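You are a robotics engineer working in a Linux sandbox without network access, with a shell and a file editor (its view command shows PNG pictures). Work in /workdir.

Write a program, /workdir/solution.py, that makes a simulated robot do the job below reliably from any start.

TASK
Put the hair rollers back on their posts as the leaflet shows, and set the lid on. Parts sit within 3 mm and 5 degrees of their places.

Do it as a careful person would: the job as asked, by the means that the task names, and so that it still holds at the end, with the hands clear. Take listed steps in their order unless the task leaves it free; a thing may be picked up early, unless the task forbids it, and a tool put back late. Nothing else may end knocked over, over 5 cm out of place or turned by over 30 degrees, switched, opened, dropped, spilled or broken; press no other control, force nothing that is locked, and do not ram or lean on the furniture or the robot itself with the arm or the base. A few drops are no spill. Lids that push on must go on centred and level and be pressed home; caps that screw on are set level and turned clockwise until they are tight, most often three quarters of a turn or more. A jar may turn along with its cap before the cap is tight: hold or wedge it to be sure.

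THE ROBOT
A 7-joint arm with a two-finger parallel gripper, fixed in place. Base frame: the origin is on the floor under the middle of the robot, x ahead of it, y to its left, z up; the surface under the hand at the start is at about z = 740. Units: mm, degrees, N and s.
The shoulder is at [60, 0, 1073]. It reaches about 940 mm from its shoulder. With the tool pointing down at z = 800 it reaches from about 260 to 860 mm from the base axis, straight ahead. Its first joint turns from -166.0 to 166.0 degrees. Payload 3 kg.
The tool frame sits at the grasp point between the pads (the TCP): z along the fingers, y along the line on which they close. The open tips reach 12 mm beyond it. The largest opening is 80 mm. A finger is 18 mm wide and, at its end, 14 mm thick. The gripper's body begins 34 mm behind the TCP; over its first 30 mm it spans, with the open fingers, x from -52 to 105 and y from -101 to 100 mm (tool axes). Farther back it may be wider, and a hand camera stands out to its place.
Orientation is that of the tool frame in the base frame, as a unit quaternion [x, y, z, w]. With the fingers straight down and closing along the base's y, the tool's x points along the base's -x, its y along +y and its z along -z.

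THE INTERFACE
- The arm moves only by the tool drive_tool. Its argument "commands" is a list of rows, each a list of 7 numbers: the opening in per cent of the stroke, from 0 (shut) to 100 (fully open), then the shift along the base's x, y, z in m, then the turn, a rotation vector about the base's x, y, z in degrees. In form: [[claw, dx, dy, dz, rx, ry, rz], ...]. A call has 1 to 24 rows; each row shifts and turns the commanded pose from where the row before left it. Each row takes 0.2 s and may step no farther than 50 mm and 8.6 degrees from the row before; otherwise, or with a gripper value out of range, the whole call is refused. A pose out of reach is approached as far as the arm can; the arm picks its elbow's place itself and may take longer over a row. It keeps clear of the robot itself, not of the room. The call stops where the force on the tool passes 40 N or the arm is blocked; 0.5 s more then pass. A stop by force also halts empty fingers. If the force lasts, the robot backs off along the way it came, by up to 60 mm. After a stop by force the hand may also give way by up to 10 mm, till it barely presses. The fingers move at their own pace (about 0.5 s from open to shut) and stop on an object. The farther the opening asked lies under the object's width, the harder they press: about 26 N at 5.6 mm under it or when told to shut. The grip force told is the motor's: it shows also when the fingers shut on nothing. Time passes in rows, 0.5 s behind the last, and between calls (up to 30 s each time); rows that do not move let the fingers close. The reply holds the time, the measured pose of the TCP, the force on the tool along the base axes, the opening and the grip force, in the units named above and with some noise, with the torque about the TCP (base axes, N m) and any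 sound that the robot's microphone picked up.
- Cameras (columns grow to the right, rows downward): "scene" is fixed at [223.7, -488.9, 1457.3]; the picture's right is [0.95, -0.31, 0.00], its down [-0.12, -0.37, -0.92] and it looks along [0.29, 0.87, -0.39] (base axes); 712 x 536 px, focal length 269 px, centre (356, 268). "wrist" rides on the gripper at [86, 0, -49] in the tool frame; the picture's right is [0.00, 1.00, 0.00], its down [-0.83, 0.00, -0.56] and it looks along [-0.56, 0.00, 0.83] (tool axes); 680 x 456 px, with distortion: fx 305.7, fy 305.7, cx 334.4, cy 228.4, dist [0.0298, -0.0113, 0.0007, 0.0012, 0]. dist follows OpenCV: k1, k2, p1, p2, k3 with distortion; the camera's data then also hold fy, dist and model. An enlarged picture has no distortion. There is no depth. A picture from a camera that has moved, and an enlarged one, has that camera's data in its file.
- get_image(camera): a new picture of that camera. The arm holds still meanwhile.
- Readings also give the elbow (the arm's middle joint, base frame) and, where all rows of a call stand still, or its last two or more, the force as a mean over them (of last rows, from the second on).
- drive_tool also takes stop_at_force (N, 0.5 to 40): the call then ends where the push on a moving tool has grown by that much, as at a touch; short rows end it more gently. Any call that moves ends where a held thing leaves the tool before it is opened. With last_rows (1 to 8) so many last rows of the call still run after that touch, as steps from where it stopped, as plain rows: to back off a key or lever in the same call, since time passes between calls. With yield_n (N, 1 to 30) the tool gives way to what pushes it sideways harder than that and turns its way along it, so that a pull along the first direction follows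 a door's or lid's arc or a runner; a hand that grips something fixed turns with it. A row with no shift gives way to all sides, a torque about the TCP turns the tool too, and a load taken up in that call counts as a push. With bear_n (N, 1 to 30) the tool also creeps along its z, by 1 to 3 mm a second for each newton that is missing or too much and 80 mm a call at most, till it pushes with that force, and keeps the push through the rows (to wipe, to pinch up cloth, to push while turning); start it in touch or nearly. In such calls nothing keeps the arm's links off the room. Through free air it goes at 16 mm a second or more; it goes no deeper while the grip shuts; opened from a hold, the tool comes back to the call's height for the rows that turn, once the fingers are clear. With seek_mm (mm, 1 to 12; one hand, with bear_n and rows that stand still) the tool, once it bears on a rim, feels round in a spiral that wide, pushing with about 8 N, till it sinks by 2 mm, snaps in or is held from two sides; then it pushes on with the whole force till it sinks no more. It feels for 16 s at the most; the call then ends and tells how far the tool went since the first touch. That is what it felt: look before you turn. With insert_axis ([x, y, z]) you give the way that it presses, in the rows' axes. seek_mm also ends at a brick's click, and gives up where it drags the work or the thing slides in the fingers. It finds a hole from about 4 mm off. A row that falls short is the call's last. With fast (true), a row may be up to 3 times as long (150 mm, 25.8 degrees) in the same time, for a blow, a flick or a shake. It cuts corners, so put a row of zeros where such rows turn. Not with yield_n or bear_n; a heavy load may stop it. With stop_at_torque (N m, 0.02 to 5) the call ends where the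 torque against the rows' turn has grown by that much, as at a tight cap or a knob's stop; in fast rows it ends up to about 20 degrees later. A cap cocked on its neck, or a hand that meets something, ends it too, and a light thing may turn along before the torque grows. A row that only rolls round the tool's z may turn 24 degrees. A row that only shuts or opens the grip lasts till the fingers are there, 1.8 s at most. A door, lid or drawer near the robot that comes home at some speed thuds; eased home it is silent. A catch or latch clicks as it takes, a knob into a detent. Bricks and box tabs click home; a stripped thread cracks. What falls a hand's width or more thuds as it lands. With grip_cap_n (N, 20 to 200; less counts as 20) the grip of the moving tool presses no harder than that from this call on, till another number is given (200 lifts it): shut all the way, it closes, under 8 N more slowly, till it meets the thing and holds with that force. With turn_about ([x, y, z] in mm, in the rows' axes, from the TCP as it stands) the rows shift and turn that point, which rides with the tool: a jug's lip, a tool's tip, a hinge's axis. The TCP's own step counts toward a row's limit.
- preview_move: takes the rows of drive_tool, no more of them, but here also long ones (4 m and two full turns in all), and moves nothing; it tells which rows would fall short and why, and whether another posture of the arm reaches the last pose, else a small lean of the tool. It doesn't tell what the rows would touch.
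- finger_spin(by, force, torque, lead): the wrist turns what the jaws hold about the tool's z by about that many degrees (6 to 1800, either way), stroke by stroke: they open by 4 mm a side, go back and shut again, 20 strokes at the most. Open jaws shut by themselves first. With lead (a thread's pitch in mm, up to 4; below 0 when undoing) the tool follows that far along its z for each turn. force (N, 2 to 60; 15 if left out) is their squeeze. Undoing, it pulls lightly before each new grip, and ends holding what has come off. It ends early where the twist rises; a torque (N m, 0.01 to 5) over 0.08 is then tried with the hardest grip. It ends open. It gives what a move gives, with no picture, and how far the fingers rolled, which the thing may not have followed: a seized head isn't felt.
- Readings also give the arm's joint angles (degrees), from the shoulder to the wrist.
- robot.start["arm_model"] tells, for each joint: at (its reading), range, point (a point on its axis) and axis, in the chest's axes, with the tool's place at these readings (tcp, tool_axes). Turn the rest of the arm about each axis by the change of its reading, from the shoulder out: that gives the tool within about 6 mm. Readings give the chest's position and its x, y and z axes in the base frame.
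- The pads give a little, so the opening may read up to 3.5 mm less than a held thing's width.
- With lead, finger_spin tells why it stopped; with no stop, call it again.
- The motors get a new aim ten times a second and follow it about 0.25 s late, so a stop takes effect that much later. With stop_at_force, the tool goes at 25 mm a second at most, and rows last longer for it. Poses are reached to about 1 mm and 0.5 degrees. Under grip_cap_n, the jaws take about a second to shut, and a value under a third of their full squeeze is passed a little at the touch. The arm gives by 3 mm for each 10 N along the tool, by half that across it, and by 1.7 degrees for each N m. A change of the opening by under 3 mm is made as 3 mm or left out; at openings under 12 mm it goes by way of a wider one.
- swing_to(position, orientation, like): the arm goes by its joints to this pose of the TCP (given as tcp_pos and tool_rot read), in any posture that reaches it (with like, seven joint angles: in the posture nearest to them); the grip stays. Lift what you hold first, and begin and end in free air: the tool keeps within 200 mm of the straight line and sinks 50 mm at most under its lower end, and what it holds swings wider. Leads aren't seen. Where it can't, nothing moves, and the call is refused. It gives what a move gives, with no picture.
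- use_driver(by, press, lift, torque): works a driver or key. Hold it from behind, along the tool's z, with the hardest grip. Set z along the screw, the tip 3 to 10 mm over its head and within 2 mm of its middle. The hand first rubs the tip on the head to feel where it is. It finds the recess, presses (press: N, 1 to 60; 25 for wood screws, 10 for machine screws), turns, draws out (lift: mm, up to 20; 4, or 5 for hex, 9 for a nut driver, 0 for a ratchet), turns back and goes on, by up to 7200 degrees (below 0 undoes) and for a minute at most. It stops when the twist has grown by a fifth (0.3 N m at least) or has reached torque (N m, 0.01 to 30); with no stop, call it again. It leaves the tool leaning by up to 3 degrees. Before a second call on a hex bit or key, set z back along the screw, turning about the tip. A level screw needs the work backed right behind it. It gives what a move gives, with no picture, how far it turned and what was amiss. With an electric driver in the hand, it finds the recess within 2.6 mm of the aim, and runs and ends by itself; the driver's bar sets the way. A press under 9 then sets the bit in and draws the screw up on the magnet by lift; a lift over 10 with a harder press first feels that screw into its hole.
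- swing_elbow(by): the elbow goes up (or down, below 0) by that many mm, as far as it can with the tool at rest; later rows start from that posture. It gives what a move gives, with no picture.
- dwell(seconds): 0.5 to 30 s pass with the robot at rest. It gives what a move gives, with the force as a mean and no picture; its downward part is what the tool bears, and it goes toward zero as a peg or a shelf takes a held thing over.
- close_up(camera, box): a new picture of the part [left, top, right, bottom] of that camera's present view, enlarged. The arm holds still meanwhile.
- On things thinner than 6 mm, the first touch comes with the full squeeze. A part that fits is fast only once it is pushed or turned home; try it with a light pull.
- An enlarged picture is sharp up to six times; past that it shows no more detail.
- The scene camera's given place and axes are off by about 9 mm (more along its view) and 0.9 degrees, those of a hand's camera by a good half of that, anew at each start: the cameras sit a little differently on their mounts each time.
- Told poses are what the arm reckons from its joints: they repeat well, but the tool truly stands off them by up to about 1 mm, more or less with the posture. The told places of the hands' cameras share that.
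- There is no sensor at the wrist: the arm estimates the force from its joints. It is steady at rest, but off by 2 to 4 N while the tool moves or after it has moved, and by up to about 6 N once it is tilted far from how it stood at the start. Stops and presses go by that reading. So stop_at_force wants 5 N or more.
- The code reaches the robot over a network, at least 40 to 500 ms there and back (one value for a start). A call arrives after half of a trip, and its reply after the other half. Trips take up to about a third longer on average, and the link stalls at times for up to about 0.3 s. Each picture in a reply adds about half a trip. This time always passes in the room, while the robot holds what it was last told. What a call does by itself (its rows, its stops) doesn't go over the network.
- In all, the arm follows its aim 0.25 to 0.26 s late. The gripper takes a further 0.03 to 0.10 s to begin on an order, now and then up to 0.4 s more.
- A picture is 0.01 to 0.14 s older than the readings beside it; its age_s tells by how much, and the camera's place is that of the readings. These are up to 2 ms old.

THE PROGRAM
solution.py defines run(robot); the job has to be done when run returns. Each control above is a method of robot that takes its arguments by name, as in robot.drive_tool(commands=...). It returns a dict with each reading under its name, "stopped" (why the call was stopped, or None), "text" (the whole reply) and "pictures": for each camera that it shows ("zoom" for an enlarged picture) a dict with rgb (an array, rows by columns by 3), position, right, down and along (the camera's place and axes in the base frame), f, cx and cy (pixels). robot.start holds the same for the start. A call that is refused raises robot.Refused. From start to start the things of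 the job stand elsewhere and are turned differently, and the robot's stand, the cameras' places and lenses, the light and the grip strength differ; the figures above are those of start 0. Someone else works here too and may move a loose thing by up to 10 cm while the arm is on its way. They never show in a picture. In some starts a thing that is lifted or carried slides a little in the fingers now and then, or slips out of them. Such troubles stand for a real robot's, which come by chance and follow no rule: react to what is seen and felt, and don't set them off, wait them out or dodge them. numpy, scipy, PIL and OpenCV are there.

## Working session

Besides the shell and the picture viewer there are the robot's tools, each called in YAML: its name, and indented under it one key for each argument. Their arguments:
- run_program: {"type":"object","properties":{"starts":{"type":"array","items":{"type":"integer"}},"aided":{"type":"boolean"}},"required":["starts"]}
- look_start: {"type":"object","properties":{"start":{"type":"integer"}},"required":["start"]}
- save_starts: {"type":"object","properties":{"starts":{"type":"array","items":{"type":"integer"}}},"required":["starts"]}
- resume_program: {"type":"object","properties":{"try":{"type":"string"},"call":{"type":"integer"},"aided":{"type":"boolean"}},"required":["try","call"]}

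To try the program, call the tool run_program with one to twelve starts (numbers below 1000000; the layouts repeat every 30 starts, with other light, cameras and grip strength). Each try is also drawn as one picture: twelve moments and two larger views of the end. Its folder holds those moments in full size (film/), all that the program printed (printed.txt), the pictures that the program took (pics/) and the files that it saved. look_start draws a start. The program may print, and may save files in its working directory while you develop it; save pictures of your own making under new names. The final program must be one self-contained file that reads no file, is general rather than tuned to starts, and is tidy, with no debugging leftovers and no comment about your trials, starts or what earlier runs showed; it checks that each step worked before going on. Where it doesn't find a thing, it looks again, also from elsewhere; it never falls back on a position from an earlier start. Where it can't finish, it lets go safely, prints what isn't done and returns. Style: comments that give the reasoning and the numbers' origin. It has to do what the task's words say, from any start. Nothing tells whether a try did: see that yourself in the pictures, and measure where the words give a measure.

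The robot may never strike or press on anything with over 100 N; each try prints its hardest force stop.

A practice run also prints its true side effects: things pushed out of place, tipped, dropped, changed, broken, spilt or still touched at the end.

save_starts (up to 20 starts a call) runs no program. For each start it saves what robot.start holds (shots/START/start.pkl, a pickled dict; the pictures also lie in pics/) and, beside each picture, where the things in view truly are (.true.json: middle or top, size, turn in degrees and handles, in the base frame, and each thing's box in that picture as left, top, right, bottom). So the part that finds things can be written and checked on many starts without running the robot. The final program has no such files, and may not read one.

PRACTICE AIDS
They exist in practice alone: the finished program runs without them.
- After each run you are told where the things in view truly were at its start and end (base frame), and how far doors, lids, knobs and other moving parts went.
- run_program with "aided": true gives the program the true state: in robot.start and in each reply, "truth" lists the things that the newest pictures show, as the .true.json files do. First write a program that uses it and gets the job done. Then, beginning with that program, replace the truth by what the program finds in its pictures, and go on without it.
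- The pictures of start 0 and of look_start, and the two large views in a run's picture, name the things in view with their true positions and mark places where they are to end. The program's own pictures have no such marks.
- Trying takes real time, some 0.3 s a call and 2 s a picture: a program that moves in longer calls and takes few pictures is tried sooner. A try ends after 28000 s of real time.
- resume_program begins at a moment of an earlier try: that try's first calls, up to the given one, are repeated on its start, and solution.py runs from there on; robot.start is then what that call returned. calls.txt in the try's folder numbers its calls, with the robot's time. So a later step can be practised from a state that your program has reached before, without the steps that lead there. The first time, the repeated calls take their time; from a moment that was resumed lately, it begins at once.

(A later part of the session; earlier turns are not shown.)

```bash
cd /workdir; cat src/35_grasp.py
```

```text
# ---------------------------------------------------------------------------------
# Grasps and places
# ---------------------------------------------------------------------------------

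GRIP_DEPTH = 8.0    # under a roller's top: the pads cover its cap, and only the slim tips go between neighbours
TAKE_GAP, LEAVE_GAP = 6.0, 3.0      # between a pad and the part, on the way to it and from it
ALL_ROUND = np.arange(0, 360, 7.5)
PITCHES = (0, 10, -10, 20, -20, 30, 40, 46)     # lowered by over 20 degrees the camera is the hand's lowest part
STAND_PITCH = 45.0  # half the quarter turn that stands a roller up


@dataclass
class Grasp:
    pose: np.ndarray
    span: float     # the part's width between the pads
    cost: float


def cheapest(grasps):
    return min((grasp for grasp in grasps if grasp.pose is not None), key=lambda grasp: grasp.cost, default=None)


def top_grasp(bench, roller, pitches, gap=TAKE_GAP, ignore=()):
    """For a roller that stands, on the table or on its post."""
    span = 2 * roller.size.radius
    poses = poses_at(roller.middle + UP * (ROLLER_LENGTH / 2 - GRIP_DEPTH), ALL_ROUND, pitches)
    poses, lifts = raised(poses, (0, 4))
    pose, cost = bench.best_pose(poses, span + 2 * gap, [roller, *ignore], lifts)
    return cheapest([Grasp(pose, span, cost)])


def mounting_grasp(bench, roller, seat):
    """A grasp whose pitch also suits the post, since the roller keeps its tilt in the fingers."""
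    options = []
    for pitch in PITCHES:
        take = top_grasp(bench, roller, (pitch,))
        leave = take and top_grasp(bench, seat, (pitch,), LEAVE_GAP, [roller])
        if leave:
            options.append(Grasp(take.pose, take.span, take.cost + leave.cost))
    return cheapest(options)


def raised(poses, lifts):
    """Each pose drawn back by each lift, which keeps the finger tips off the table; and those lifts."""
    return (np.vstack([shifted(poses, lift * way_out(poses)) for lift in lifts]), np.repeat(lifts, len(poses)))


def standing_up_poses(roller):
    """Across a lying roller's cap, slanted towards its hole."""
    point = roller.top - 10 * roller.axis
    return raised(poses_at(point, [heading(roller.axis)], (STAND_PITCH - 4, STAND_PITCH), (-6, 0, 6)), (1, 3, 5))


def standing_up_grasp(bench, roller, ignore=()):
    poses, lifts = standing_up_poses(roller)
    span = 2 * roller.size.radius
    pose, cost = bench.best_pose(poses, span + 2 * TAKE_GAP, [roller, *ignore], 0.5 * lifts - 0.3 * (poses[:, 4] - STAND_PITCH))
    return cheapest([Grasp(pose, span, cost)])


def carrying_grasp(bench, roller, ignore=()):
    """Any grasp that gets a roller out of where it is: from above, across it, or by its two ends."""
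    if abs(roller.axis[2]) > 0.95:
        return top_grasp(bench, roller, PITCHES, ignore=ignore)
    along = heading(roller.axis) + np.array([0, 180])
    pitches = (-20, -10, 0, 10, 20, 30, 38, 45)
    across = [poses_at(roller.middle + shift * roller.axis, along, pitches, np.arange(-21, 22, 7))
              for shift in (0, -10, 10, -20, 20)]
    families = ((np.vstack(across), 2 * roller.size.radius, 0),
                (poses_at(roller.middle, along + 90, pitches), ROLLER_LENGTH, 6))
    options = []
    for poses, span, dislike in families:
        poses, lifts = raised(poses, (0, 3, 6))
        off_middle = np.abs((poses[:, :3] - roller.middle) @ roller.axis)
        pose, cost = bench.best_pose(poses, span + 2 * TAKE_GAP, [roller, *ignore], dislike + 0.5 * lifts + 0.1 * off_middle)
        options.append(Grasp(pose, span, cost))
    return cheapest(options)


def moving_grasp(bench, roller, ignore=()):
    """The grasp by which to move a roller: one that brings it nearer to standing dot up, if there is one."""
    righting = None
    if roller.top_known and abs(roller.axis[2]) < 0.2:
        righting = standing_up_grasp(bench, roller, ignore)
    elif roller.top_known and roller.axis[2] < -0.95:       # on its head: it is first laid down
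        righting = top_grasp(bench, roller, (-STAND_PITCH,), ignore=ignore)
    return righting or carrying_grasp(bench, roller, ignore)


def in_the_way(bench, roller):
    """The neighbour to move so that the hand can get at a roller, or None."""
    others = sorted(set(bench.loose) - {roller}, key=lambda other: np.linalg.norm(other.middle - roller.middle))
    movable = [other for other in others[:5] if moving_grasp(bench, other)]
    return next((other for other in movable if moving_grasp(bench, roller, [other])), next(iter(movable), None))


def endangered(bench, number):
    """A loose roller that the hand could no longer get at once that seat is filled, or None."""
    later = copy(bench)
    later.filled = bench.filled | {number}
    seat = seats(bench.heater)[number]
    near = [roller for roller in bench.loose if np.linalg.norm(roller.middle - seat.middle) < 170]
    return next((roller for roller in near if not moving_grasp(later, roller) and moving_grasp(bench, roller)), None)


def centred(held):
    """A roller in the tool frame as the closing pads leave it: midway between them, and square to them."""
    endways = abs(held.axis[1]) > 0.7
    axis = unit(held.axis * ([0, 1, 0] if endways else [1, 0, 1]))
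    return Roller(held.size, held.middle * [1, 0, 1], axis, held.top_known)


def holding_poses(held, middle, yaws, lying=False):
    """Poses that put a held roller (in the tool frame) at middle, upright or level."""
    x, y, z = held.axis * [-1, 1, -1]       # as the hand holds it with all angles zero
    if not lying:
        sign = 1 if held.top_known else np.sign(z)
        pitch, roll = np.degrees([np.arctan2(-sign * x, sign * z), np.arctan2(sign * y, np.hypot(x, z))])
    elif abs(y) < 0.7:
        pitch, roll = np.degrees(np.arctan(z / x)), 0
    else:
        pitch, roll = 0, -np.degrees(np.arctan(z / y))
    poses = poses_at(middle, yaws, (pitch,), (roll,))
    return shifted(poses, -tool_axes(poses) @ held.middle)


def free_spots(bench, near):
    """Places on the table with room round them, the nearest and roomiest first."""
    spots = bench.site.outer(lattice(np.arange(TABLE_FRONT_X + 90, 160, 30), np.arange(-330, 241, 30), (20,)))
    room = bench.distance(spots)
    cost = 0.1 * np.linalg.norm(spots - near, axis=1) - np.minimum(room, 110)
    return [spots[n] - 20 * UP for n in np.argsort(cost) if room[n] > 45]


def spot_to_stand(bench, held, span, near):
    """The pose in which to stand the held roller on the table."""
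    options = []
    for spot in free_spots(bench, near)[:40]:
        poses = holding_poses(held, spot + UP * ROLLER_LENGTH / 2, ALL_ROUND[::2])
        pose, cost = bench.best_pose(poses, span + 2 * TAKE_GAP, least_gap=4)
        if pose is not None:
            options.append(Grasp(pose, span, cost))
        if len(options) == 5:
            break
    return cheapest(options)


def spot_to_lay(bench, held, span, near):
    """The pose in which to lay the held roller down, turned so that it can then be stood up."""
    options = []
    for spot in free_spots(bench, near)[:40]:
        poses = holding_poses(held, spot + UP * (held.size.radius + 0.5), ALL_ROUND[::3], lying=True)
        for pose in poses:
            pose, cost = bench.best_pose(np.array([shifted(pose, lift * UP) for lift in (0, 2, 4)]),
                                         span + 2 * LEAVE_GAP, dislike=np.array([0, 4, 8]))
            after = pose is not None and standing_up_grasp(bench, held.moved(tool_frame(pose)))
            if after:
                options.append(Grasp(pose, span, cost + 2 * after.cost))
        if len(options) >= 25:
            break
    return cheapest(options)


def spot_for(bench, held, span, near):
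    """Where to put a held roller down: standing dot up, or else lying, or else standing as it is."""
    return (held.top_known and spot_to_stand(bench, held, span, near) or spot_to_lay(bench, held, span, near)
            or spot_to_stand(bench, Roller(held.size, held.middle, held.axis, False), span, near))


HANDLE_GRIP = LID_HEIGHT + HANDLE_HEIGHT - 4    # the slanted finger tips stay 1 mm over the lid
HANDLE_SPAN = 2 * HANDLE_HALF[1]


def lid_seat(heater):
    return heater @ Frame.level([0, 0, RIM_HEIGHT], 90)


def handle_pose(bench, lid, pitches):
    poses = poses_at(lid.outer(HANDLE_GRIP * UP), lid.yaw + np.array([0, 180]), pitches)
    return bench.best_pose(poses, HANDLE_SPAN + 2 * TAKE_GAP, ["lid"], least_gap=8)


def lid_grasp(bench, lid):
    """A grasp across the handle whose pitch suits both the lid's place and the heater."""
    options = []
    for pitch in (0, 8, -8, 16, -14, 24, 32):
        (pose, take), (_, leave) = handle_pose(bench, lid, (pitch,)), handle_pose(bench, lid_seat(bench.heater), (pitch,))
        if np.isfinite(take + leave):
            options.append(Grasp(pose, HANDLE_SPAN, take + leave))
    return cheapest(options)


def lid_pose(bench, held, place):
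    """The pose that puts the held lid (its frame in the tool's) level at a place, either way round, or None."""
    x, y, z = held.axes[:, 2] * [-1, 1, -1]
    poses = poses_at(place.origin, place.yaw + np.array([0, 180]), *np.degrees([[np.arctan2(-x, z)], [np.arcsin(y)]]))
    poses[:, 3] += wrap(place.yaw - heading(tool_axes(poses) @ held.axes[:, 0]), 180)
    return bench.best_pose(shifted(poses, -tool_axes(poses) @ held.origin), HANDLE_SPAN + 2 * TAKE_GAP, ["lid"])[0]


def lid_drag(bench):
    """How to slide a lid whose handle is out of reach: the pose that presses on its top, and the shift."""
    lid, edge = bench.lid, lid_balls(bench.lid)[:, :3]
    shifts = lattice(np.arange(-180, 1, 20), np.arange(-60, 1, 15), (0,)) @ bench.site.axes.T
    options = []
    for shift in sorted(shifts, key=np.linalg.norm)[1:]:
        goal = Frame(lid.origin + shift, lid.axes)
        gaps = [bench.distance(edge + part * shift, ["lid"]).min() for part in (0, 0.3, 0.6, 1)]
        over_edge = bench.site.inner(edge + shift)[:, 0].min() < TABLE_FRONT_X + 10
        grasp = None if over_edge or min(gaps[1:]) < min(gaps[0] - 1, 15) else lid_grasp(bench, goal)
        if grasp:
            # Pulled by a point ahead of its middle, the lid trails without turning.
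            point = lid.outer(LID_HEIGHT * UP) + 85 * unit(shift) + FINGER_REACH * UP
            pose, cost = bench.best_pose(poses_at(point, ALL_ROUND, (0, 10, 20, 30, 40)), 0, ["lid"], least_gap=8)
            if pose is not None and (np.abs(lid.inner(point)[:2]) < LID_HALF - 15).all():
                options.append((cost + 2 * grasp.cost + 0.03 * np.linalg.norm(shift), pose, shift))
    return min(options, key=lambda option: option[0])[1:] if options else None


def viewpoint(bench, target, yaws, slant, distance):
    """A pose that shows the target from that far, with the camera looking about that way.

    slant is the sight line's angle from straight down. The target is kept in the part
    of the picture that the fingers leave free. Returns None if there is no such pose.
    """
    yaws = np.atleast_1d(yaws)
    poses, dislike = [], []
    for swing, more_slant in lattice((0, -15, 15, -35, 35, -60, 60), (0, -10, 10, 20)):
        sight = np.radians(slant + more_slant)
        some = poses_at(target, yaws + swing, np.arange(-20, 41, 10))
        off_centre = np.abs(slant + more_slant - (CAMERA_SLANT - 8 - some[:, 4]))
        some = some[off_centre < 17]
        level = turn("z", some[:, 3])[..., 0]
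        eye = -distance * (np.sin(sight) * level - np.cos(sight) * UP)
        poses.append(shifted(some, eye - tool_axes(some) @ CAMERA_IN_TOOL))
        dislike.append(0.25 * abs(swing) + 0.4 * abs(more_slant) + 0.15 * off_centre[off_centre < 17])
    return bench.best_pose(np.vstack(poses), STROKE, dislike=np.concatenate(dislike), least_gap=15)[0]


def between(start, goal, stride, twist=6.0):
    """Evenly spaced poses from just after start to goal."""
    turned = np.linalg.norm(goal[3:] - start[3:]) * 1.2     # a bound on the true turn at the pitches used
    count = int(np.ceil(max(np.linalg.norm(goal[:3] - start[:3]) / stride, turned / twist, 1)))
    return np.linspace(start, goal, count + 1)[1:]


def route(bench, start, goal, height, width, load=None):
    """Way points: up to that height over the table, across, and down to the goal.

    Where the hand would brush something as it turns, it first draws back towards the robot.
    """
    def aloft(pose):
        return shifted(pose, UP * max(bench.table + height - pose[2], 0))

    def drawn_in(pose, by):
        return shifted(pose, -by * unit((pose[:3] - SHOULDER) * [1, 1, 0]))

    first, last = aloft(start), aloft(goal)
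    best = None
    for out, back, higher in sorted(lattice((0, 90, 180), (0, 90, 180), (0, 70)), key=sum):
        way = [first, shifted(drawn_in(first, out), higher * UP), shifted(drawn_in(last, back), higher * UP), last]
        poses = np.vstack([between(a, b, 25, 10) for a, b in zip(way, way[1:])])
        spare, spare_angle, _, _ = posture(poses)
        gaps = bench.clearance(poses, width, load=load)
        # Nothing on the way should be tighter than the ends are anyway.
        margin = min(np.min(values - min(wish, values[0], values[-1]))
                     for values, wish in ((gaps, 25), (spare, 15), (spare_angle, 12)))
        if best is None or margin > best[0]:
            best = margin, way
        if margin > -1:
            break
    return best[1] + [goal]
```

```bash
cd /workdir; sed -n 1,300p src/40_view.py
```

```text
# ---------------------------------------------------------------------------------
# Pictures
# ---------------------------------------------------------------------------------


class Camera:
    """What is learnt about one camera: its colour cast and how it really sits on its mount."""

    def __init__(self):
        self.error = np.zeros(6)    # a nudge of the told pose
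        self.gains = np.ones(3, np.float32)

    def balance(self, rgb):
        """Take the many nearly grey pixels (table, walls) to be grey."""
        pixels = rgb.reshape(-1, 3).astype(np.float32)
        high, low = pixels.max(1), pixels.min(1)
        grey = pixels[(high - low < 0.25 * high) & (high > np.median(high)) & (high < 245)]
        if len(grey):
            self.gains = 1 / np.median(grey / grey.mean(1, keepdims=True), axis=0)


def told_frame(picture):
    axes = np.column_stack([picture["right"], picture["down"], picture["along"]])
    return Frame(np.array(picture["position"], float), Rotation.from_matrix(axes).as_matrix())


class View:
    """One picture with its geometry."""

    def __init__(self, picture, camera, tool=None):
        self.camera, self.tool = camera, tool
        self.told = told_frame(picture)
        self.rgb = picture["rgb"].astype(np.float32) * camera.gains
        self.grey = self.rgb.mean(2)
        self.redness = self.rgb[..., 0] - self.rgb[..., 2]      # all three kinds of roller are much bluer than the dot
        self.focal = np.array([picture["f"], picture.get("fy", picture["f"])])
        self.centre = np.array([picture["cx"], picture["cy"]]) - 0.5    # pixel indices count from a pixel's middle
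        self.lens = np.array(picture.get("dist", np.zeros(5)), float)
        self.open = np.ones(self.grey.shape, np.float32)    # 0 where the hand or its load is in the way
        self.hue, self.saturation, self.value = cv2.split(cv2.cvtColor(self.rgb, cv2.COLOR_RGB2HSV))

    @property
    def frame(self):
        return self.told.nudged(self.camera.error)

    def distort(self, xy):
        k1, k2, p1, p2, k3 = self.lens
        x, y = xy[..., 0], xy[..., 1]
        r2 = np.minimum(x * x + y * y, 2.5)     # the lens model holds only about the field of view
        radial = 1 + r2 * (k1 + r2 * (k2 + r2 * k3))
        return np.stack([x * radial + 2 * p1 * x * y + p2 * (r2 + 2 * x * x),
                         y * radial + p1 * (r2 + 2 * y * y) + 2 * p2 * x * y], -1)

    def project(self, points):
        local = self.frame.inner(points)
        xy = np.clip(local[..., :2] / np.maximum(local[..., 2:], 1e-3), -20, 20)
        return self.distort(xy) * self.focal + self.centre

    def rays(self, pixels):
        seen = (np.asarray(pixels, float) - self.centre) / self.focal
        xy = seen
        for _ in range(5):
            xy = xy + seen - self.distort(xy)
        return unit(np.concatenate([xy, np.ones_like(xy[..., :1])], -1) @ self.frame.axes.T)

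    def on_level(self, pixels, z):
        rays, eye = self.rays(pixels), self.frame.origin
        return eye + rays * (z - eye[2]) / np.minimum(rays[..., 2:], -1e-3)

    def sample(self, image, points):
        """The image's values where the points appear; 0 outside the picture."""
        pixels = self.project(points).astype(np.float32)
        shape = pixels.shape[:-1]
        pixels = pixels.reshape(-1, shape[-1], 2)
        return cv2.remap(np.float32(image), pixels, None, cv2.INTER_LINEAR).reshape(shape)

    def sees(self, points):
        return self.sample(self.open, np.atleast_2d(points)) > 0.99

    def shadow(self, points):
        """The pixels covered by the convex hull of the points."""
        mask = np.zeros(self.grey.shape, np.uint8)
        corners = np.round(self.project(points) * 8).astype(np.int32)
        cv2.fillConvexPoly(mask, cv2.convexHull(corners), 1, shift=3)
        return mask > 0

    def hide(self, points):
        self.open[self.shadow(points)] = 0

    def unmasked(self):
        view = copy(self)
        view.open = np.ones_like(self.open)
        return view

    def hide_fingers(self, width):
        """Mask the fingers, tips and shanks apart, with 3 mm to spare."""
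        for side in (-1, 1):
            tip = lattice((-12, 12), (-1, 17), (-11, 13))
            shank = np.vstack([lattice((-13, 13), (4, 18), (-9,)), lattice((-14, 14), (2, 30), (-28, -38))])
            for part in (tip, shank):
                self.hide(self.tool.outer((part + [0, width / 2, 0]) * [1, side, 1]))

    def coloured(self, size):
        """The pixels that have a roller size's colour.

        Hues keep within about 6 degrees of their own. The dark deck and the lid share
        the purple hue, but their saturation stays under 0.2.
        """
        off = np.abs(wrap(self.hue - size.hue))
        return (off < 15) & (self.saturation > (0.24 if size is SIZES[0] else 0.17)) & (self.value > 25)

    def tint(self, size):
        """How much of that colour each pixel has. Being linear, it keeps blurred edges in place."""
        pure = cv2.cvtColor(np.float32([[[size.hue, 1, 1]]]), cv2.COLOR_HSV2RGB)[0, 0]
        pure = unit(pure - pure.mean())
        aside = np.cross(pure, unit(np.ones(3))).astype(np.float32)
        return np.maximum(self.rgb @ pure - np.abs(self.rgb @ aside), 0)


def level_grid(centre, half, step):
    """A square of points on the level of centre; its first index runs along x."""
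    ticks = np.arange(-half, half + step / 2, step)
    return centre + lattice(ticks, ticks, (0,)).reshape(len(ticks), len(ticks), 3)


def edge_offsets(view, image, points, outward, reach, least_step):
    """Look across an outline for the steepest fall of the image.

    Returns how far out from each point it lies, and whether it is a clear edge.
    """
    ticks = np.linspace(-reach - 1, reach + 1, 61)
    lines = points[:, None] + ticks[:, None] * outward[:, None]
    pixel = np.linalg.norm(points.mean(0) - view.frame.origin) / view.focal[0]
    blur = max(0.7 * pixel / (ticks[1] - ticks[0]), 1)
    profile = view.sample(image, lines)
    fall = -gaussian_filter1d(profile, blur, axis=1, order=1, mode="nearest")
    best = np.clip(fall.argmax(1), 1, len(ticks) - 2)
    rows = np.arange(len(points))
    before, peak, after = (fall[rows, best + k] for k in (-1, 0, 1))
    between = np.clip(0.5 * (before - after) / np.minimum(before - 2 * peak + after, -1e-9), -1, 1)
    offsets = ticks[best] + between * (ticks[1] - ticks[0])
    step = peak * 4 * pixel / (ticks[1] - ticks[0])     # the camera spreads an edge over some four pixels
    return offsets, (step > least_step) & (np.abs(offsets) < reach) & view.sees(lines[:, ::15]).all(1)


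def fit_outline(frame, traces, give, reaches, least_step):
    """Move a frame until a thing's outline lies on the edges in the pictures.

    Each trace is (view, image, outline). outline(eye) gives, in that frame and for a camera at
    eye, points of the outline, its direction there, and a vector to the side where the image is
    lower. give is how far each of the six nudges is trusted to be off. Returns the frame and
    the share of the outline in sight that then lies on edges.
    """
    total = np.zeros(6)
    for reach in reaches:
        slopes, offsets, in_view = [], [], 0
        for view, image, outline in traces:
            eye = frame.inner(view.frame.origin)
            points, tangents, sides = outline(eye)
            outward = unit(np.cross(points - eye, tangents))
            outward *= np.sign(np.sum(outward * sides, 1, keepdims=True))
            offset, clear = edge_offsets(view, image, frame.outer(points), outward @ frame.axes.T, reach, least_step)
            slopes.append(np.hstack([outward, np.radians(np.cross(points, outward))])[clear])
            offsets.append(offset[clear])
            in_view += view.sees(frame.outer(points)).sum()
        slopes, offsets = np.vstack(slopes), np.concatenate(offsets)
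        step, stiffness = np.zeros(6), 1 / np.square(give)
        for scale in (reach, reach / 2, reach / 4, reach / 6):     # stray edges count less and less
            weight = 1 / (1 + ((offsets - slopes @ step) / scale) ** 2) ** 2
            step = np.linalg.solve(slopes.T * weight @ slopes + np.diag(stiffness),
                                   slopes.T @ (weight * offsets) - stiffness * total)
        frame, total = frame.nudged(step), total + step
    return frame, np.sum(np.abs(offsets) < reaches[-1] / 2) / max(in_view, 12)


def rectangle(half, count, corner):
    """Points along a level rectangle's sides, short of its corners, with tangents and outward normals."""
    points, normals = [], []
    for axis in (0, 1):
        for sign in (-1, 1):
            side, normal = np.zeros((count, 3)), np.zeros((count, 3))
            side[:, axis], normal[:, axis] = sign * half[axis], sign
            side[:, 1 - axis] = np.linspace(-1, 1, count) * (half[1 - axis] - corner)
            points.append(side)
            normals.append(normal)
    normals = np.vstack(normals)
    return np.vstack(points), np.cross(UP, normals), normals


def block_outline(half, low, high, count, corner):
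    """The outline of a block from above: the foot of the sides that face the eye, else their top."""
    def outline(eye):
        points, tangents, normals = rectangle(half, count, corner)
        points[:, 2] = np.where(np.sum((eye - points) * normals, 1) > 0, low, high)
        return points, tangents, normals
    return outline


# ---------------------------------------------------------------------------------
# The heater
# ---------------------------------------------------------------------------------


def spot_heater(view, centre, half):
    """Search a square of the table for a dark deck in a light rim. Returns a frame, or None."""
    step = 4.0
    grid = level_grid(np.array([centre[0], centre[1], TABLE_GUESS + RIM_HEIGHT + 2]), half + 160, step)
    light = cv2.GaussianBlur(np.log(view.sample(view.grey, grid) + 8), (0, 0), 0.7)
    seen = np.float32(view.sees(grid))
    rim, _, normals = rectangle(DECK_HALF + 4, 9, 15)
    cells, pad = len(grid) - 80, 40

    def at(image, offset):
        i, j = np.round(offset[:2] / step).astype(int) + pad
        return image[i:i + cells, j:j + cells]

    best, found = 0.0, None
    for yaw in range(0, 180, 3):
        axes, sides = turn("z", yaw), np.zeros((4, cells, cells), np.float32)
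        for number, (point, normal) in enumerate(zip(rim @ axes.T, normals @ axes.T)):
            inside = point - 14 * normal
            sides[number // 9] += np.clip(at(light, point) - at(light, inside), 0, 0.6) * at(seen, point) * at(seen, inside)
        score = (sides.mean(0) + sides.min(0)) / (2 * 9 * 0.6)     # 1 if all four sides are plain to see
        i, j = np.unravel_index(score.argmax(), score.shape)
        if score[i, j] > best:
            best, found = score[i, j], Frame.level([*grid[i + pad, j + pad, :2], TABLE_GUESS], yaw)
    return found if best > 0.55 else None


def fit_heater(heater, views, reaches, height_give=0.01):
    """Refine the heater's frame on the edge of its dark deck. Returns it and the share of the edge found."""
    outline = block_outline(DECK_HALF, RIM_HEIGHT, DECK_HEIGHT - 1, 20, 12)     # its upper edge is eased
    give = (10, 10, height_give, 1e-3, 1e-3, 5)
    return fit_outline(heater, [(view, -view.grey, outline) for view in views], give, reaches, 25)


def posts_fit(heater, views):
    """How well the pictures bear out this way round of the heater: a post's tip is lighter than all round it."""
    steps = []
    for view in views:
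        for seat in seats(heater):
            tip = seat.foot + UP * (POST_HEIGHT - DECK_HEIGHT)
            points = tip + np.vstack([ring(1), ring(seat.size.post_radius + 2)])
            if view.sees(points).all():
                inside, around = np.log(view.sample(view.grey, points) + 8).reshape(2, -1)
                steps.append(np.clip(inside.mean() - np.median(around), -0.3, 0.3))
    return np.sum(steps)


# ---------------------------------------------------------------------------------
# Rollers
# ---------------------------------------------------------------------------------


def ring(radius, count=24):
    angle = np.linspace(0, 2 * np.pi, count, endpoint=False)
    return radius * np.column_stack([np.cos(angle), np.sin(angle), 0 * angle])


def find_dot(view, near):
    """The middle of a red dot on the level of a point within 3 mm of it, or None."""
    for _ in range(3):
        patch = level_grid(near, 8, 0.25)
        if not view.sees(patch).all():
            return None
        red, far = view.sample(view.redness, patch), np.linalg.norm(patch - near, axis=2)
        around, peak = np.median(red[(far > 6) & (far < 8)]), np.percentile(red[far < 4], 90)
        if peak < max(around + 15, 25):
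            return None
        weight = np.clip(((red - around) / (peak - around) - 0.3) / 0.4, 0, 1) * (far < 6.5)
        near = np.tensordot(weight, patch, 2) / weight.sum()
    radius = np.sqrt(weight.sum() / np.pi) * 0.25
    return near if 0.65 < radius / DOT_RADIUS < 1.4 else None


def has_top(view, size, dot):
    """Whether a disc of that size's colour lies round the dot."""
    points = dot + np.vstack([ring(7), ring(size.radius - 3)])
    # A lamp's glare can pale a top, so here the hue alone decides.
    fits = (np.abs(wrap(view.hue - size.hue)) < 20) & (view.saturation > 0.1)
    return view.sample(fits, points).mean() > 0.85


def upright_rollers(view, bench, foot_level):
    """The rollers that stand dot up with their feet on that level."""
    grid = level_grid(bench.site.outer([30, -60, foot_level + ROLLER_LENGTH]), 520, 1.5)
    red = view.sample(view.redness, grid)
    spots = cv2.GaussianBlur(red, (0, 0), 1.2) - cv2.GaussianBlur(red, (0, 0), 3.5)
    near = np.linalg.norm(grid - view.frame.origin, axis=2) < 480      # farther off a dot is under 4 pixels wide
    found = []
    for place in grid[(spots == maximum_filter(spots, 9)) & (spots > 6) & (red > 20) & near]:
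        sizes = [size for size in SIZES if has_top(view, size, place)] if bench.on_table(place) else []
        dot = find_dot(view, place) if sizes else None
        if dot is not None:
            found.append(Roller(sizes[0], dot - UP * ROLLER_LENGTH / 2, UP))
    return found


def roller_outline(size):
    """A roller's outline in its own frame: an arc at each end and the body's two flanks."""
```

```bash
cd /workdir; sed -n 300,570p src/40_view.py
```

```text
    """A roller's outline in its own frame: an arc at each end and the body's two flanks."""
    def outline(eye):
        towards, graze = np.arctan2(eye[1], eye[0]), np.arccos(min(size.radius / np.hypot(*eye[:2]), 1))
        points, tangents, sides = [], [], []
        for end in (-1, 1):
            face_seen = end * eye[2] > ROLLER_LENGTH / 2
            span = np.pi - graze if face_seen else graze
            angle = towards + np.pi * face_seen + np.linspace(-0.9, 0.9, 17) * span
            out = np.column_stack([np.cos(angle), np.sin(angle), 0 * angle])
            points.append(out * (size.radius - 0.2) + UP * end * (ROLLER_LENGTH / 2 - 0.2))    # its edges are eased
            tangents.append(np.cross(UP, out))
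            sides.append(out * size.radius + UP * end * ROLLER_LENGTH / 2)
        for side in (-1, 1):
            out = np.tile([np.cos(towards + side * graze), np.sin(towards + side * graze), 0], (11, 1))
            points.append(out * (size.radius - RIB_DEPTH) + np.linspace(-17, 15, 11)[:, None] * UP)
            tangents.append(np.tile(UP, (11, 1)))
            sides.append(out)
        points, sides = np.vstack(points), np.vstack(sides)
        rays = unit(points - eye)
        middle_ray = unit(-eye)
        return points, np.vstack(tangents), rays - middle_ray * (rays @ middle_ray)[:, None]
    return outline


def fit_roller(roller, views, give, reaches):
    """Refine a roller on its coloured outline. Returns it and the share of the outline found."""
    traces = [(view, view.tint(roller.size), roller_outline(roller.size)) for view in views]
    frame, found = fit_outline(roller.frame(), traces, give, reaches, 10)
    return Roller(roller.size, frame.origin, frame.axes[:, 2], roller.top_known), found


def dot_outline(_eye):
    rim = ring(DOT_RADIUS, 16)
    return rim + UP * ROLLER_LENGTH / 2, np.cross(UP, rim), rim


def fit_held(held, view):
    """Where a roller (in the tool frame) now is in the fingers, and the share of its outline found.

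    The pads let it slide in their plane and turn about the closing line, and nothing else.
    """
    def in_tool(outline):
        def placed(eye):
            points, tangents, sides = outline(own.inner(eye))
            return own.outer(points), tangents @ own.axes.T, sides @ own.axes.T
        return placed

    own, fits = held.frame(), []
    view = view.unmasked()      # the camera lies in the plane midway between the pads, so they hide none of it
    traces = [(view, view.tint(held.size), in_tool(roller_outline(held.size)))]
    if held.top_known and unit(CAMERA_IN_TOOL - held.top) @ held.axis > 0.2:
        traces.append((view, view.redness, in_tool(dot_outline)))
    for x, z, pitch in sorted(lattice((0, -5, 5), (0, 7), (0, -12, 12)), key=np.count_nonzero):
        guess = view.tool.nudged(np.array([x, 0, z, 0, pitch, 0]))
        tool, found = fit_outline(guess, traces, (20, 0.5, 20, 0.3, 40, 0.3), (5, 3, 2, 1.5, 1, 1), 8)
        fits.append((held.moved(view.tool.inverse() @ tool), found))
        if fits[0][1] > 0.7:        # it is plainly about where it was
            break
    return max(fits, key=lambda fit: fit[1])


def other_rollers(view, bench, known):
    """Rollers that lie or stand on their heads: coloured patches that the known ones leave unexplained."""
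    spare = view.open > 0
    for roller in known:
        spare &= ~view.shadow(roller.rims(1.5))
    found = []
    for size in SIZES:
        mask = cv2.morphologyEx(np.uint8(view.coloured(size) & spare), cv2.MORPH_OPEN, np.ones((3, 3)))
        count, labels, stats, centres = cv2.connectedComponentsWithStats(mask)
        for label in range(1, count):
            middle = view.on_level(centres[label], bench.table + size.radius)
            distance = np.linalg.norm(middle - view.frame.origin)
            area = stats[label, cv2.CC_STAT_AREA] * (distance / view.focal[0]) ** 2
            if distance < 520 and area > 2.5 * size.radius ** 2 and bench.on_table(middle):
                roller = explain_patch(view, bench, size, (labels == label), centres[label], spare)
                if roller is not None:
                    found.append(roller)
    return found


def explain_patch(view, bench, size, blob, centre, spare):
    """The resting pose of a roller that covers a coloured patch best, or None."""
    guesses = []
    for floor in (0, DECK_HEIGHT):
        for axis in [-UP, *ring(1, 24)[:12]]:
            height = floor + (ROLLER_LENGTH / 2 if axis[2] else size.radius)
            middle = view.on_level(centre, bench.table + height)
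            over_heater = (np.abs(bench.heater.inner(middle)[:2]) < HEATER_HALF).all()
            if over_heater == (floor > 0):
                guesses.append(Roller(size, middle, axis, top_known=False))

    def match(roller):
        shadow = view.shadow(roller.rims()) & spare
        return (shadow & blob).sum() / max((shadow | blob).sum(), 1)

    fits = []
    for guess in sorted(guesses, key=match)[-3:]:
        give = (15, 0.01, 15, 0.01, 15, 0.01) if guess.lying else (15, 15, 0.01, 0.01, 0.01, 0.01)
        roller, found = fit_roller(guess, [view], give, (9, 6, 4, 2.5, 2))
        fits.append((match(roller) + found / 2, roller))
    score, roller = max(fits, key=lambda fit: fit[0], default=(0, None))
    return roller if score > 1.0 and bench.on_table(roller.middle) else None


def rollers_in(view, bench, hidden=()):
    """The loose rollers that a picture shows, but for known ones that it shows only in part."""
    standing = [roller for roller in upright_rollers(view, bench, 0) if confirmed(view, roller)]
    return standing + other_rollers(view, bench, [*standing, *hidden, *bench.seated()])


def confirmed(view, roller):
    """Whether the roller's colour fills the place where its whole body should appear."""
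    points = roller.middle + np.linspace(-22, 22, 7)[:, None] * roller.axis
    points = points[view.sees(points)]
    any_roller = np.any([view.coloured(size) for size in SIZES], axis=0)
    return not len(points) or view.sample(any_roller, points).mean() > 0.4


def calibrate(camera, views, bench):
    """Find how the hand camera really sits from the same dots in several views.

    Returns the dots' positions and the median miss in mm.
    """
    dots, sightings = [], []
    for view in views:
        for roller in upright_rollers(view, bench, 0) + upright_rollers(view, bench, DECK_HEIGHT):
            on_heater = (np.abs(bench.heater.inner(roller.top)[:2]) < DECK_HALF).all()
            if on_heater != (roller.top[2] > bench.table + ROLLER_LENGTH + 10):
                continue
            # Before calibration a dot is up to 12 mm off; like rollers stand farther apart than 30.
            same = [n for n, dot in enumerate(dots) if np.linalg.norm(dot - roller.top) < 18]
            if not same:
                dots.append(roller.top)
            sightings.append((view, same[0] if same else len(dots) - 1, view.project(roller.top)))
    often = [n for n in range(len(dots)) if sum(number == n for _, number, _ in sightings) >= 3]
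    if len(often) < 4:
        return [], np.inf
    groups = [(view, [often.index(n) for v, n, _ in sightings if v is view and n in often],
               np.array([pixel for v, n, pixel in sightings if v is view and n in often])) for view in views]

    def misses(values):
        camera.error, places = values[:6], values[6:].reshape(-1, 3)
        across = [np.cross(places[numbers] - view.frame.origin, view.rays(pixels))
                  for view, numbers, pixels in groups if numbers]
        return np.r_[np.vstack(across).ravel(), 0.1 * values[:6] / [5, 5, 5, 0.5, 0.5, 0.5]]   # the task's figures

    fit = least_squares(misses, np.r_[camera.error, np.ravel([dots[n] for n in often])], loss="cauchy", f_scale=0.5)
    camera.error = fit.x[:6]
    return fit.x[6:].reshape(-1, 3), np.median(np.linalg.norm(fit.fun[:-6].reshape(-1, 3), axis=1))


def end_mark(view, roller):
    """+1 if the picture shows that the dot is at the roller's supposed top, -1 if at its foot, else 0."""
    frame = roller.frame()
    eye = frame.inner(view.frame.origin)
    end = np.sign(eye[2])
    face = UP * end * ROLLER_LENGTH / 2
    middle = frame.outer(face + np.vstack([ring(0.7, 6), ring(1.5, 8)]))
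    brim = frame.outer(face + ring(roller.size.radius - 3))
    if end * unit(eye - face)[2] < 0.45 or not view.sees(brim).all():
        return 0
    if view.sample(view.coloured(roller.size), brim).mean() < 0.7:      # something else is in front of it
        return 0
    inner, outer = (np.array([np.median(view.sample(view.rgb[..., k], points)) for k in range(3)])
                    for points in (middle, brim))
    # The dot is as red as any roller or redder, with little blue; the hole is a darker shade of the roller.
    if inner[0] > 0.72 * outer[0] and inner[0] > 1.9 * inner[2]:
        return int(end)
    return -int(end) if inner.sum() < 0.72 * outer.sum() and inner[0] < 0.72 * outer[0] else 0


# ---------------------------------------------------------------------------------
# The leaflet and the lid. Both are found by their cream colour on a bluish grey ground.
# ---------------------------------------------------------------------------------


def creaminess(view):
    return view.grey + 3 * view.redness


def leaflet_outline(_eye=None):
    points, tangents, normals = rectangle((LEAFLET_LENGTH / 2, LEAFLET_HALF_WIDTH), 20, 8)
    upright = np.array([[0, 0, 1], [0, 1, 0], [1, 0, 0]])
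    return points @ upright + UP * LEAFLET_LENGTH / 2, tangents @ upright, normals @ upright


def find_leaflet(view, bench):
    """The leaflet's frame, searched for behind the heater, or None."""
    image = np.minimum(creaminess(view), 1.1 * np.percentile(creaminess(view), 90))
    points, _, normals = leaflet_outline()
    places = [bench.leaning(LEAFLET_NEAR_X + x, y) for x, y in lattice(np.arange(-80, 81, 5), np.arange(-170, 171, 5))]
    inside, outside = (np.array([place.outer(points + by * normals) for place in places]) for by in (-4, 5))
    steps = np.clip(view.sample(image, inside) - view.sample(image, outside), -40, 40)
    best = places[np.sum(steps * view.sees(inside) * view.sees(outside), axis=1).argmax()]
    leaflet, found = fit_outline(best, [(view, image, leaflet_outline)], (6, 10, 2, 0.2, 2, 2), (7, 5, 4), 12)
    return leaflet if found > 0.4 else None


def fit_lid(lid, views, give, reaches):
    """Refine the clear lid's frame on its opaque handle. Returns it and the share of the outline found."""
    handle = lid @ Frame.level(UP * LID_HEIGHT, 0)
    outline = block_outline(HANDLE_HALF, 0, HANDLE_HEIGHT, 12, 4)
    handle, found = fit_outline(handle, [(view, creaminess(view), outline) for view in views], give, reaches, 15)
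    return handle @ Frame.level(-UP * LID_HEIGHT, 0), found


def find_lid(view, bench, floor=0.0):
    """The frame of a lid that stands that high over the table, or None."""
    warm = (np.abs(view.hue - 36) < 22) & (view.saturation > 0.09) & (view.saturation < 0.4) & (view.value > 60)
    mask = cv2.morphologyEx(np.uint8(warm & (view.open > 0)), cv2.MORPH_OPEN, np.ones((3, 3)))
    count, labels, stats, centres = cv2.connectedComponentsWithStats(mask)
    box = lattice(*(HANDLE_HALF[:, None] * [-1, 1]), (LID_HEIGHT, LID_HEIGHT + HANDLE_HEIGHT))
    best, found = 1.1, None
    for label in range(1, count):
        middle = view.on_level(centres[label], bench.table + floor + LID_HEIGHT + HANDLE_HEIGHT / 2)
        area = stats[label, cv2.CC_STAT_AREA] * (np.linalg.norm(middle - view.frame.origin) / view.focal[0]) ** 2
        if not (500 < area < 4000 and bench.on_table(middle)):      # its top is 900 mm2, and its sides add to that
            continue

        def match(lid, blob=(labels == label)):
            shadow = view.shadow(lid.outer(box))
            return (shadow & blob).sum() / (shadow | blob).sum()

        guess = max((Frame.level([*middle[:2], bench.table + floor], yaw) for yaw in range(0, 180, 10)), key=match)
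        lid, on_edges = fit_lid(guess, [view], (10, 10, 0.01, 0.001, 0.001, 10), (6, 4, 3, 2))
        if match(lid) + on_edges > best:
            best, found = match(lid) + on_edges, lid
    return found


def is_seated(view, seat):
    """Whether the picture shows a dot of the right roller where it is when the roller is home."""
    dot = find_dot(view, seat.top)
    return dot is not None and np.linalg.norm(dot - seat.top) < 3 and has_top(view, seat.size, dot)


def in_each_other(a, b):
    spine = a.middle + np.linspace(-20, 20, 5)[:, None] * a.axis
    return rod_distance(spine, b.middle, b.axis, b.size.radius, ROLLER_LENGTH).min() < a.size.radius / 2


def same_roller(roller, others):
    """The one of the others that is this roller, unmoved but for errors of measurement, or None."""
    return next((other for other in others if other.size is roller.size and abs(other.axis @ roller.axis) > 0.97
                 and np.linalg.norm(other.middle - roller.middle) < 8), None)


def in_sight(view, points, roller, bench):
    """Which of a roller's points are in the picture, near enough, and not behind something else."""
    eye = view.frame.origin
    lines = points[:, None] + np.linspace(0.03, 0.6, 40)[:, None] * (eye - points[:, None])
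    free = bench.distance(lines, [roller]).min(axis=1) > 1
    return view.sees(points) & free & (np.linalg.norm(points - eye, axis=1) < 520)


def denied(views, roller, bench):
    """Whether most pictures with a free sight of its place show no such colour there."""
    spine = roller.middle + np.linspace(-20, 20, 5)[:, None] * roller.axis
    votes = []
    for view in views:
        free = in_sight(view, spine, roller, bench)
        if free.sum() >= 3:
            votes.append(view.sample(view.coloured(roller.size), spine[free]).mean() < 0.5)
    return len(votes) > 0 and np.mean(votes) > 0.5
```

```bash
cd /workdir; cat src/60_arm.py src/80_survey.py
```

```text
# ---------------------------------------------------------------------------------
# The arm
# ---------------------------------------------------------------------------------


class Arm:
    """Moves by poses, and takes pictures with the hand camera."""

    def __init__(self, robot):
        self.robot = robot
        self.camera = Camera()
        self.claw = 100.0
        self.note(robot.start)
        tool, told = tool_frame(self.pose), told_frame(robot.start["pictures"]["wrist"])
        self.mount = Frame(CAMERA_IN_TOOL, tool.axes.T @ told.axes)
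        # The part of the told camera place's error that stays put in the base frame as the hand turns.
        self.drift = told.origin - tool.outer(CAMERA_IN_TOOL)

    def note(self, reply):
        self.width, self.joints = reply["gripper_width"], reply["joint angles"]
        self.force = np.array(reply["force"], float)
        self.locate(Frame(np.array(reply["tcp_pos"], float), Rotation.from_quat(reply["tool_rot"]).as_matrix()))

    def locate(self, tool):
        yaw, roll, pitch = Rotation.from_matrix(tool.axes @ np.diag([-1, 1, -1])).as_euler("ZXY", degrees=True)
        wound = heading(tool.origin - SHOULDER) - self.joints[6]
        self.pose = np.array([*tool.origin, wound + wrap(yaw - wound), pitch, roll])

    def send(self, rows, **options):
        """Run rows in calls of 24 at most. Returns why they were stopped, or None."""
        for first in range(0, len(rows), 24):
            commands = [[self.claw, *map(float, row)] for row in rows[first:first + 24]]
            reply = self.robot.drive_tool(commands=commands, **options)
            self.note(reply)
            if reply["stopped"]:
                return reply["stopped"]
        return None

    def drive(self, way, stride=40.0, rest=0, **options):
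        """Go through the way points. Returns why the arm was stopped, or None."""
        poses = [self.pose]
        for goal in way:
            if np.abs(goal - poses[-1]).max() > 0.05:
                poses.extend(between(poses[-1], np.asarray(goal), stride))
        poses = np.array(poses)
        axes = tool_axes(poses)
        turns = [Rotation.from_matrix(b @ a.T).as_rotvec(degrees=True) for a, b in zip(axes, axes[1:])]
        rows = [np.r_[step / 1000, twist] for step, twist in zip(np.diff(poses[:, :3], axis=0), turns)]
        return self.send(rows + [np.zeros(6)] * rest, **options)

    def move(self, way, stride=40.0):
        """Go through free air, and check that the arm got there."""
        stopped = self.drive(way, stride, rest=1)
        miss = np.abs(self.pose - way[-1])
        if not stopped and (miss[:3].max() > 2.5 or miss[3:].max() > 1.5) and miss.max() < 30:
            stopped = self.drive(way[-1:], stride, rest=1)
            miss = np.abs(self.pose - way[-1])
        if stopped or miss[:3].max() > 5 or miss[3:].max() > 3:
            raise Setback(f"the arm did not get where it was sent ({stopped or np.round(miss)})")

    def rest(self):
        self.send([np.zeros(6)] * 2)

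    def feel(self, goal, force):
        """Go slowly towards a pose until the push has grown by force. Returns how far short the tool ends."""
        start = self.pose
        self.drive([goal], stride=5.0, stop_at_force=force)
        return (goal - self.pose)[:3] @ unit((goal - start)[:3])

    def seek(self, radius):
        """Bear down lightly and feel round for the place where the held part sinks in."""
        self.send([np.zeros(6)] * 4, bear_n=8, seek_mm=radius, insert_axis=[0, 0, -1])

    def aim_fingers(self, width):
        """The opening for the next rows."""
        self.claw = float(np.clip(100 * width / STROKE, 0, 100))

    def open_to(self, width):
        self.aim_fingers(width)
        self.rest()

    def holds(self, span):
        """Whether the fingers stand as they do on a part that wide: the pads give by up to 3.5 mm."""
        return self.claw == 0 and span - 6 < self.width < span + 2.5

    def view(self, picture):
        picture = dict(picture, position=picture["position"] - self.drift)
        tool = told_frame(picture) @ self.mount.inverse()
        view = View(picture, self.camera, tool)
        view.hide_fingers(self.width)
        return view

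    def look(self):
        view = self.view(self.robot.get_image(camera="wrist")["pictures"]["wrist"])
        self.locate(view.tool)      # the camera's pose is told more finely, and later, than the tool's
        return view


# ---------------------------------------------------------------------------------
# Getting about and finding things
# ---------------------------------------------------------------------------------

# Heights of the TCP over the table, at which a carried part clears the seated rollers by 28 or 18 mm.
CARRY_HEIGHT = DECK_HEIGHT + 2 * ROLLER_LENGTH - GRIP_DEPTH + 28
LID_CARRY_HEIGHT = DECK_HEIGHT + ROLLER_LENGTH + HANDLE_GRIP + 18
# Looks over the table as (x, y, yaw, slant, distance) from the heater's site. They cover it from
# the front edge to the leaflet, and from all sides, which is what the calibration needs.
ROUND_OF_LOOKS = ((0, -10, 0, 15, 270), (-130, -200, -10, 15, 290), (20, -240, -70, 25, 280),
                  (170, -240, -10, 20, 270), (40, -200, 70, 25, 290), (90, -110, 150, 15, 270))
# More looks, at the places where only a roller that was dropped or moved gets to.
WIDER_LOOKS = ((-220, 0, 0, 15, 300), (-220, 230, 10, 15, 300), (60, 240, 20, 25, 300), (150, 60, 0, 15, 260),
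               (-230, -380, -20, 15, 300), (280, -300, -20, 35, 320), (20, -440, -40, 20, 330))


class Survey:
    """Keeps the bench's model true to the pictures."""

    def __init__(self, robot):
        self.robot, self.arm = robot, Arm(robot)
        self.bench = None
        self.held = None        # the roller in the fingers, in the tool frame
        self.held_lid = None    # likewise the lid's frame

    def travel(self, goal):
        height, load = CARRY_HEIGHT, None
        if self.held:
            load = roller_balls(self.held)
        if self.held_lid:
            height, load = LID_CARRY_HEIGHT, lid_balls(self.held_lid)
        width = max(self.arm.width, self.arm.claw * STROKE / 100)
        self.arm.move(route(self.bench, self.arm.pose, goal, height, width, load), 40.0 if load is None else 30.0)

    def look_at(self, target, yaws, slant, distance):
        """A view of the target from about there, or None if the hand can't get there."""
        for farther in (0, 40, -30):
            pose = viewpoint(self.bench, target, yaws, slant, distance + farther)
            if pose is not None:
                self.travel(pose)
                return self.arm.look()
        return None

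    def heater_guesses(self):
        """Where the heater seems to be: in the first pictures, then in a sweep of the hand round the robot."""
        pictures = self.robot.start["pictures"]
        scene = Camera()
        yield spot_heater(View(pictures["scene"], scene), (250, 250), 650)
        view = self.arm.view(pictures["wrist"])
        yield spot_heater(view, view.frame.origin, 550)
        for bearing in (30, 65, 100, -5, -40):
            # This close to the robot and this high the hand is clear of the bench, wherever that is.
            goal = np.array([*(SHOULDER + turn("z", bearing) @ [400, 0, 20]), bearing, 0, 0])
            self.arm.move([goal])
            view = self.arm.look()
            yield spot_heater(view, view.frame.origin, 550)

    def find_heater(self):
        for guess in self.heater_guesses():
            if guess is None:
                continue
            away = guess.axes[:, 0] @ (guess.origin - SHOULDER) > 0
            self.bench = Bench(Frame.level(guess.origin, guess.yaw + 180 * (not away)))
            view = self.look_at(guess.outer(UP * DECK_HEIGHT), self.bench.site.yaw, 25, 330)
            if view is None:
                continue
            self.arm.camera.balance(view.rgb)
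            near = spot_heater(view, guess.origin, 120)
            if near is None:
                continue
            heater, found = fit_heater(near, [view], (8, 5, 3), height_give=5)
            if found > 0.5:
                yaw = self.bench.site.yaw + wrap(heater.yaw - self.bench.site.yaw, 180)
                self.bench = Bench(Frame.level([*heater.origin[:2], TABLE_GUESS], yaw))
                return
        raise Setback("the heater is not to be seen")

    def find_leaflet(self):
        bench = self.bench
        for aside, distance in ((0, 450), (-100, 400), (80, 500)):
            view = self.look_at(bench.site.outer([LEAFLET_NEAR_X, aside, 50]), bench.site.yaw, 50, distance)
            bench.leaflet = view and find_leaflet(view, bench)
            if bench.leaflet:
                return view

    def look_round(self, looks, shift=(0, 0)):
        site = self.bench.site
        views = [self.look_at(site.outer([x + shift[0], y + shift[1], 40]), site.yaw + yaw, slant, distance)
                 for x, y, yaw, slant, distance in looks]
        return [view for view in views if view]

    def set_up(self):
        """Find the heater, leaflet, lid and rollers, and calibrate the camera on the way."""
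        self.find_heater()
        bench, camera = self.bench, self.arm.camera
        leaflet_view = self.find_leaflet()
        views = []
        for shift in ((0, 0), (-50, 40)):
            views += self.look_round(ROUND_OF_LOOKS, shift)
            calibrate(camera, views, bench)
            dots, miss = calibrate(camera, views, bench)      # once more, as the dots are now found better
            if miss < 0.6:
                break
        else:
            raise Setback("the camera could not be calibrated")
        over_table = dots[:, 2] - ROLLER_LENGTH
        table = np.median(np.where(over_table > bench.table + DECK_HEIGHT / 2, over_table - DECK_HEIGHT, over_table))
        bench.site, found = fit_heater(Frame.level([*bench.site.origin[:2], table], bench.site.yaw), views, (10, 6, 3, 2))
        if found < 0.5:
            raise Setback("the heater's edge does not fit the pictures")
        bench.heater = max((bench.site @ Frame.level((0, 0, 0), flip) for flip in (0, 180)),
                           key=lambda heater: posts_fit(heater, views))
        print("posts", [posts_fit(bench.site @ Frame.level((0, 0, 0), flip), views).round(1) for flip in (0, 180)], bench.site.origin.round(1), camera.error.round(2), miss)
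        if leaflet_view:
            bench.leaflet = find_leaflet(leaflet_view, bench) or bench.leaflet
        self.take_stock(views)
        self.find_lid()

    def look_again(self):
        """Take stock from the usual round of looks, and from a wider one if a roller is missing."""
        bench, views = self.bench, []
        for looks in (ROUND_OF_LOOKS, WIDER_LOOKS):
            views += self.look_round(looks)
            self.take_stock(views)
            print("  stock", sorted(bench.filled), [(r.size.name[0], r.middle.round().tolist(), r.axis.round(1).tolist()) for r in bench.loose if not r.upright], len(bench.loose))
            if len(bench.loose) + len(bench.filled) >= 13:
                break

    def identify(self, roller):
        """Look at a lying roller's ends, to learn which has the dot."""
        for end in (1, -1):
            face = roller.middle + end * roller.axis * ROLLER_LENGTH / 2
            view = self.look_at(face, heading(-end * roller.axis), 45, 190) if roller.lying else None
            if view:
                self.read_ends([view])
            if roller.top_known:
                return

    def take_stock(self, views):
        """List the loose rollers afresh from several views."""
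        bench = self.bench
        bench.filled = {number for number, seat in enumerate(seats(bench.heater))
                        if any(is_seated(view, seat) for view in views)}
        sightings = [(view, roller) for view in views for roller in rollers_in(view, bench)]
        # Dots are surer than outlines, and near sightings surer than far ones.
        sightings.sort(key=lambda s: (not s[1].top_known, np.linalg.norm(s[1].middle - s[0].frame.origin)))
        bench.loose = []
        for _, roller in sightings:
            if not any(in_each_other(roller, other) for other in bench.loose) and not denied(views, roller, bench):
                bench.loose.append(roller)
        self.read_ends(views)

    def update(self, view):
        """Bring the list of loose rollers up to date with one more picture."""
        bench = self.bench
        kept = [old for old in bench.loose if not denied([view], old, bench)]
        seen = rollers_in(view, bench, [old for old in kept if not in_sight(view, old.rims(), old, bench).all()])
        for new in seen:
            old = same_roller(new, kept)
            if old and old.top_known and not new.top_known:
                new.axis, new.top_known = new.axis * np.sign(new.axis @ old.axis), True
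        bench.loose = seen + [old for old in kept if not any(in_each_other(old, new) for new in seen)]
        self.read_ends([view])

    def read_ends(self, views):
        for roller in self.bench.loose:
            votes = 0 if roller.top_known else sum(end_mark(view, roller) for view in views)
            if votes:
                roller.axis, roller.top_known = np.sign(votes) * roller.axis, True

    def find_lid(self):
        bench = self.bench
        places = [] if bench.lid is None else [bench.site.inner(bench.lid.origin)[:2]]
        for x, y in places + [(-20, 240), (-170, 200), (-200, -50), (60, -250)]:
            view = self.look_at(bench.site.outer([x, y, LID_HEIGHT]), bench.site.yaw, 30, 270)
            lid = view and find_lid(view, bench)
            if lid:
                bench.lid = lid
                return
        bench.lid = None
```

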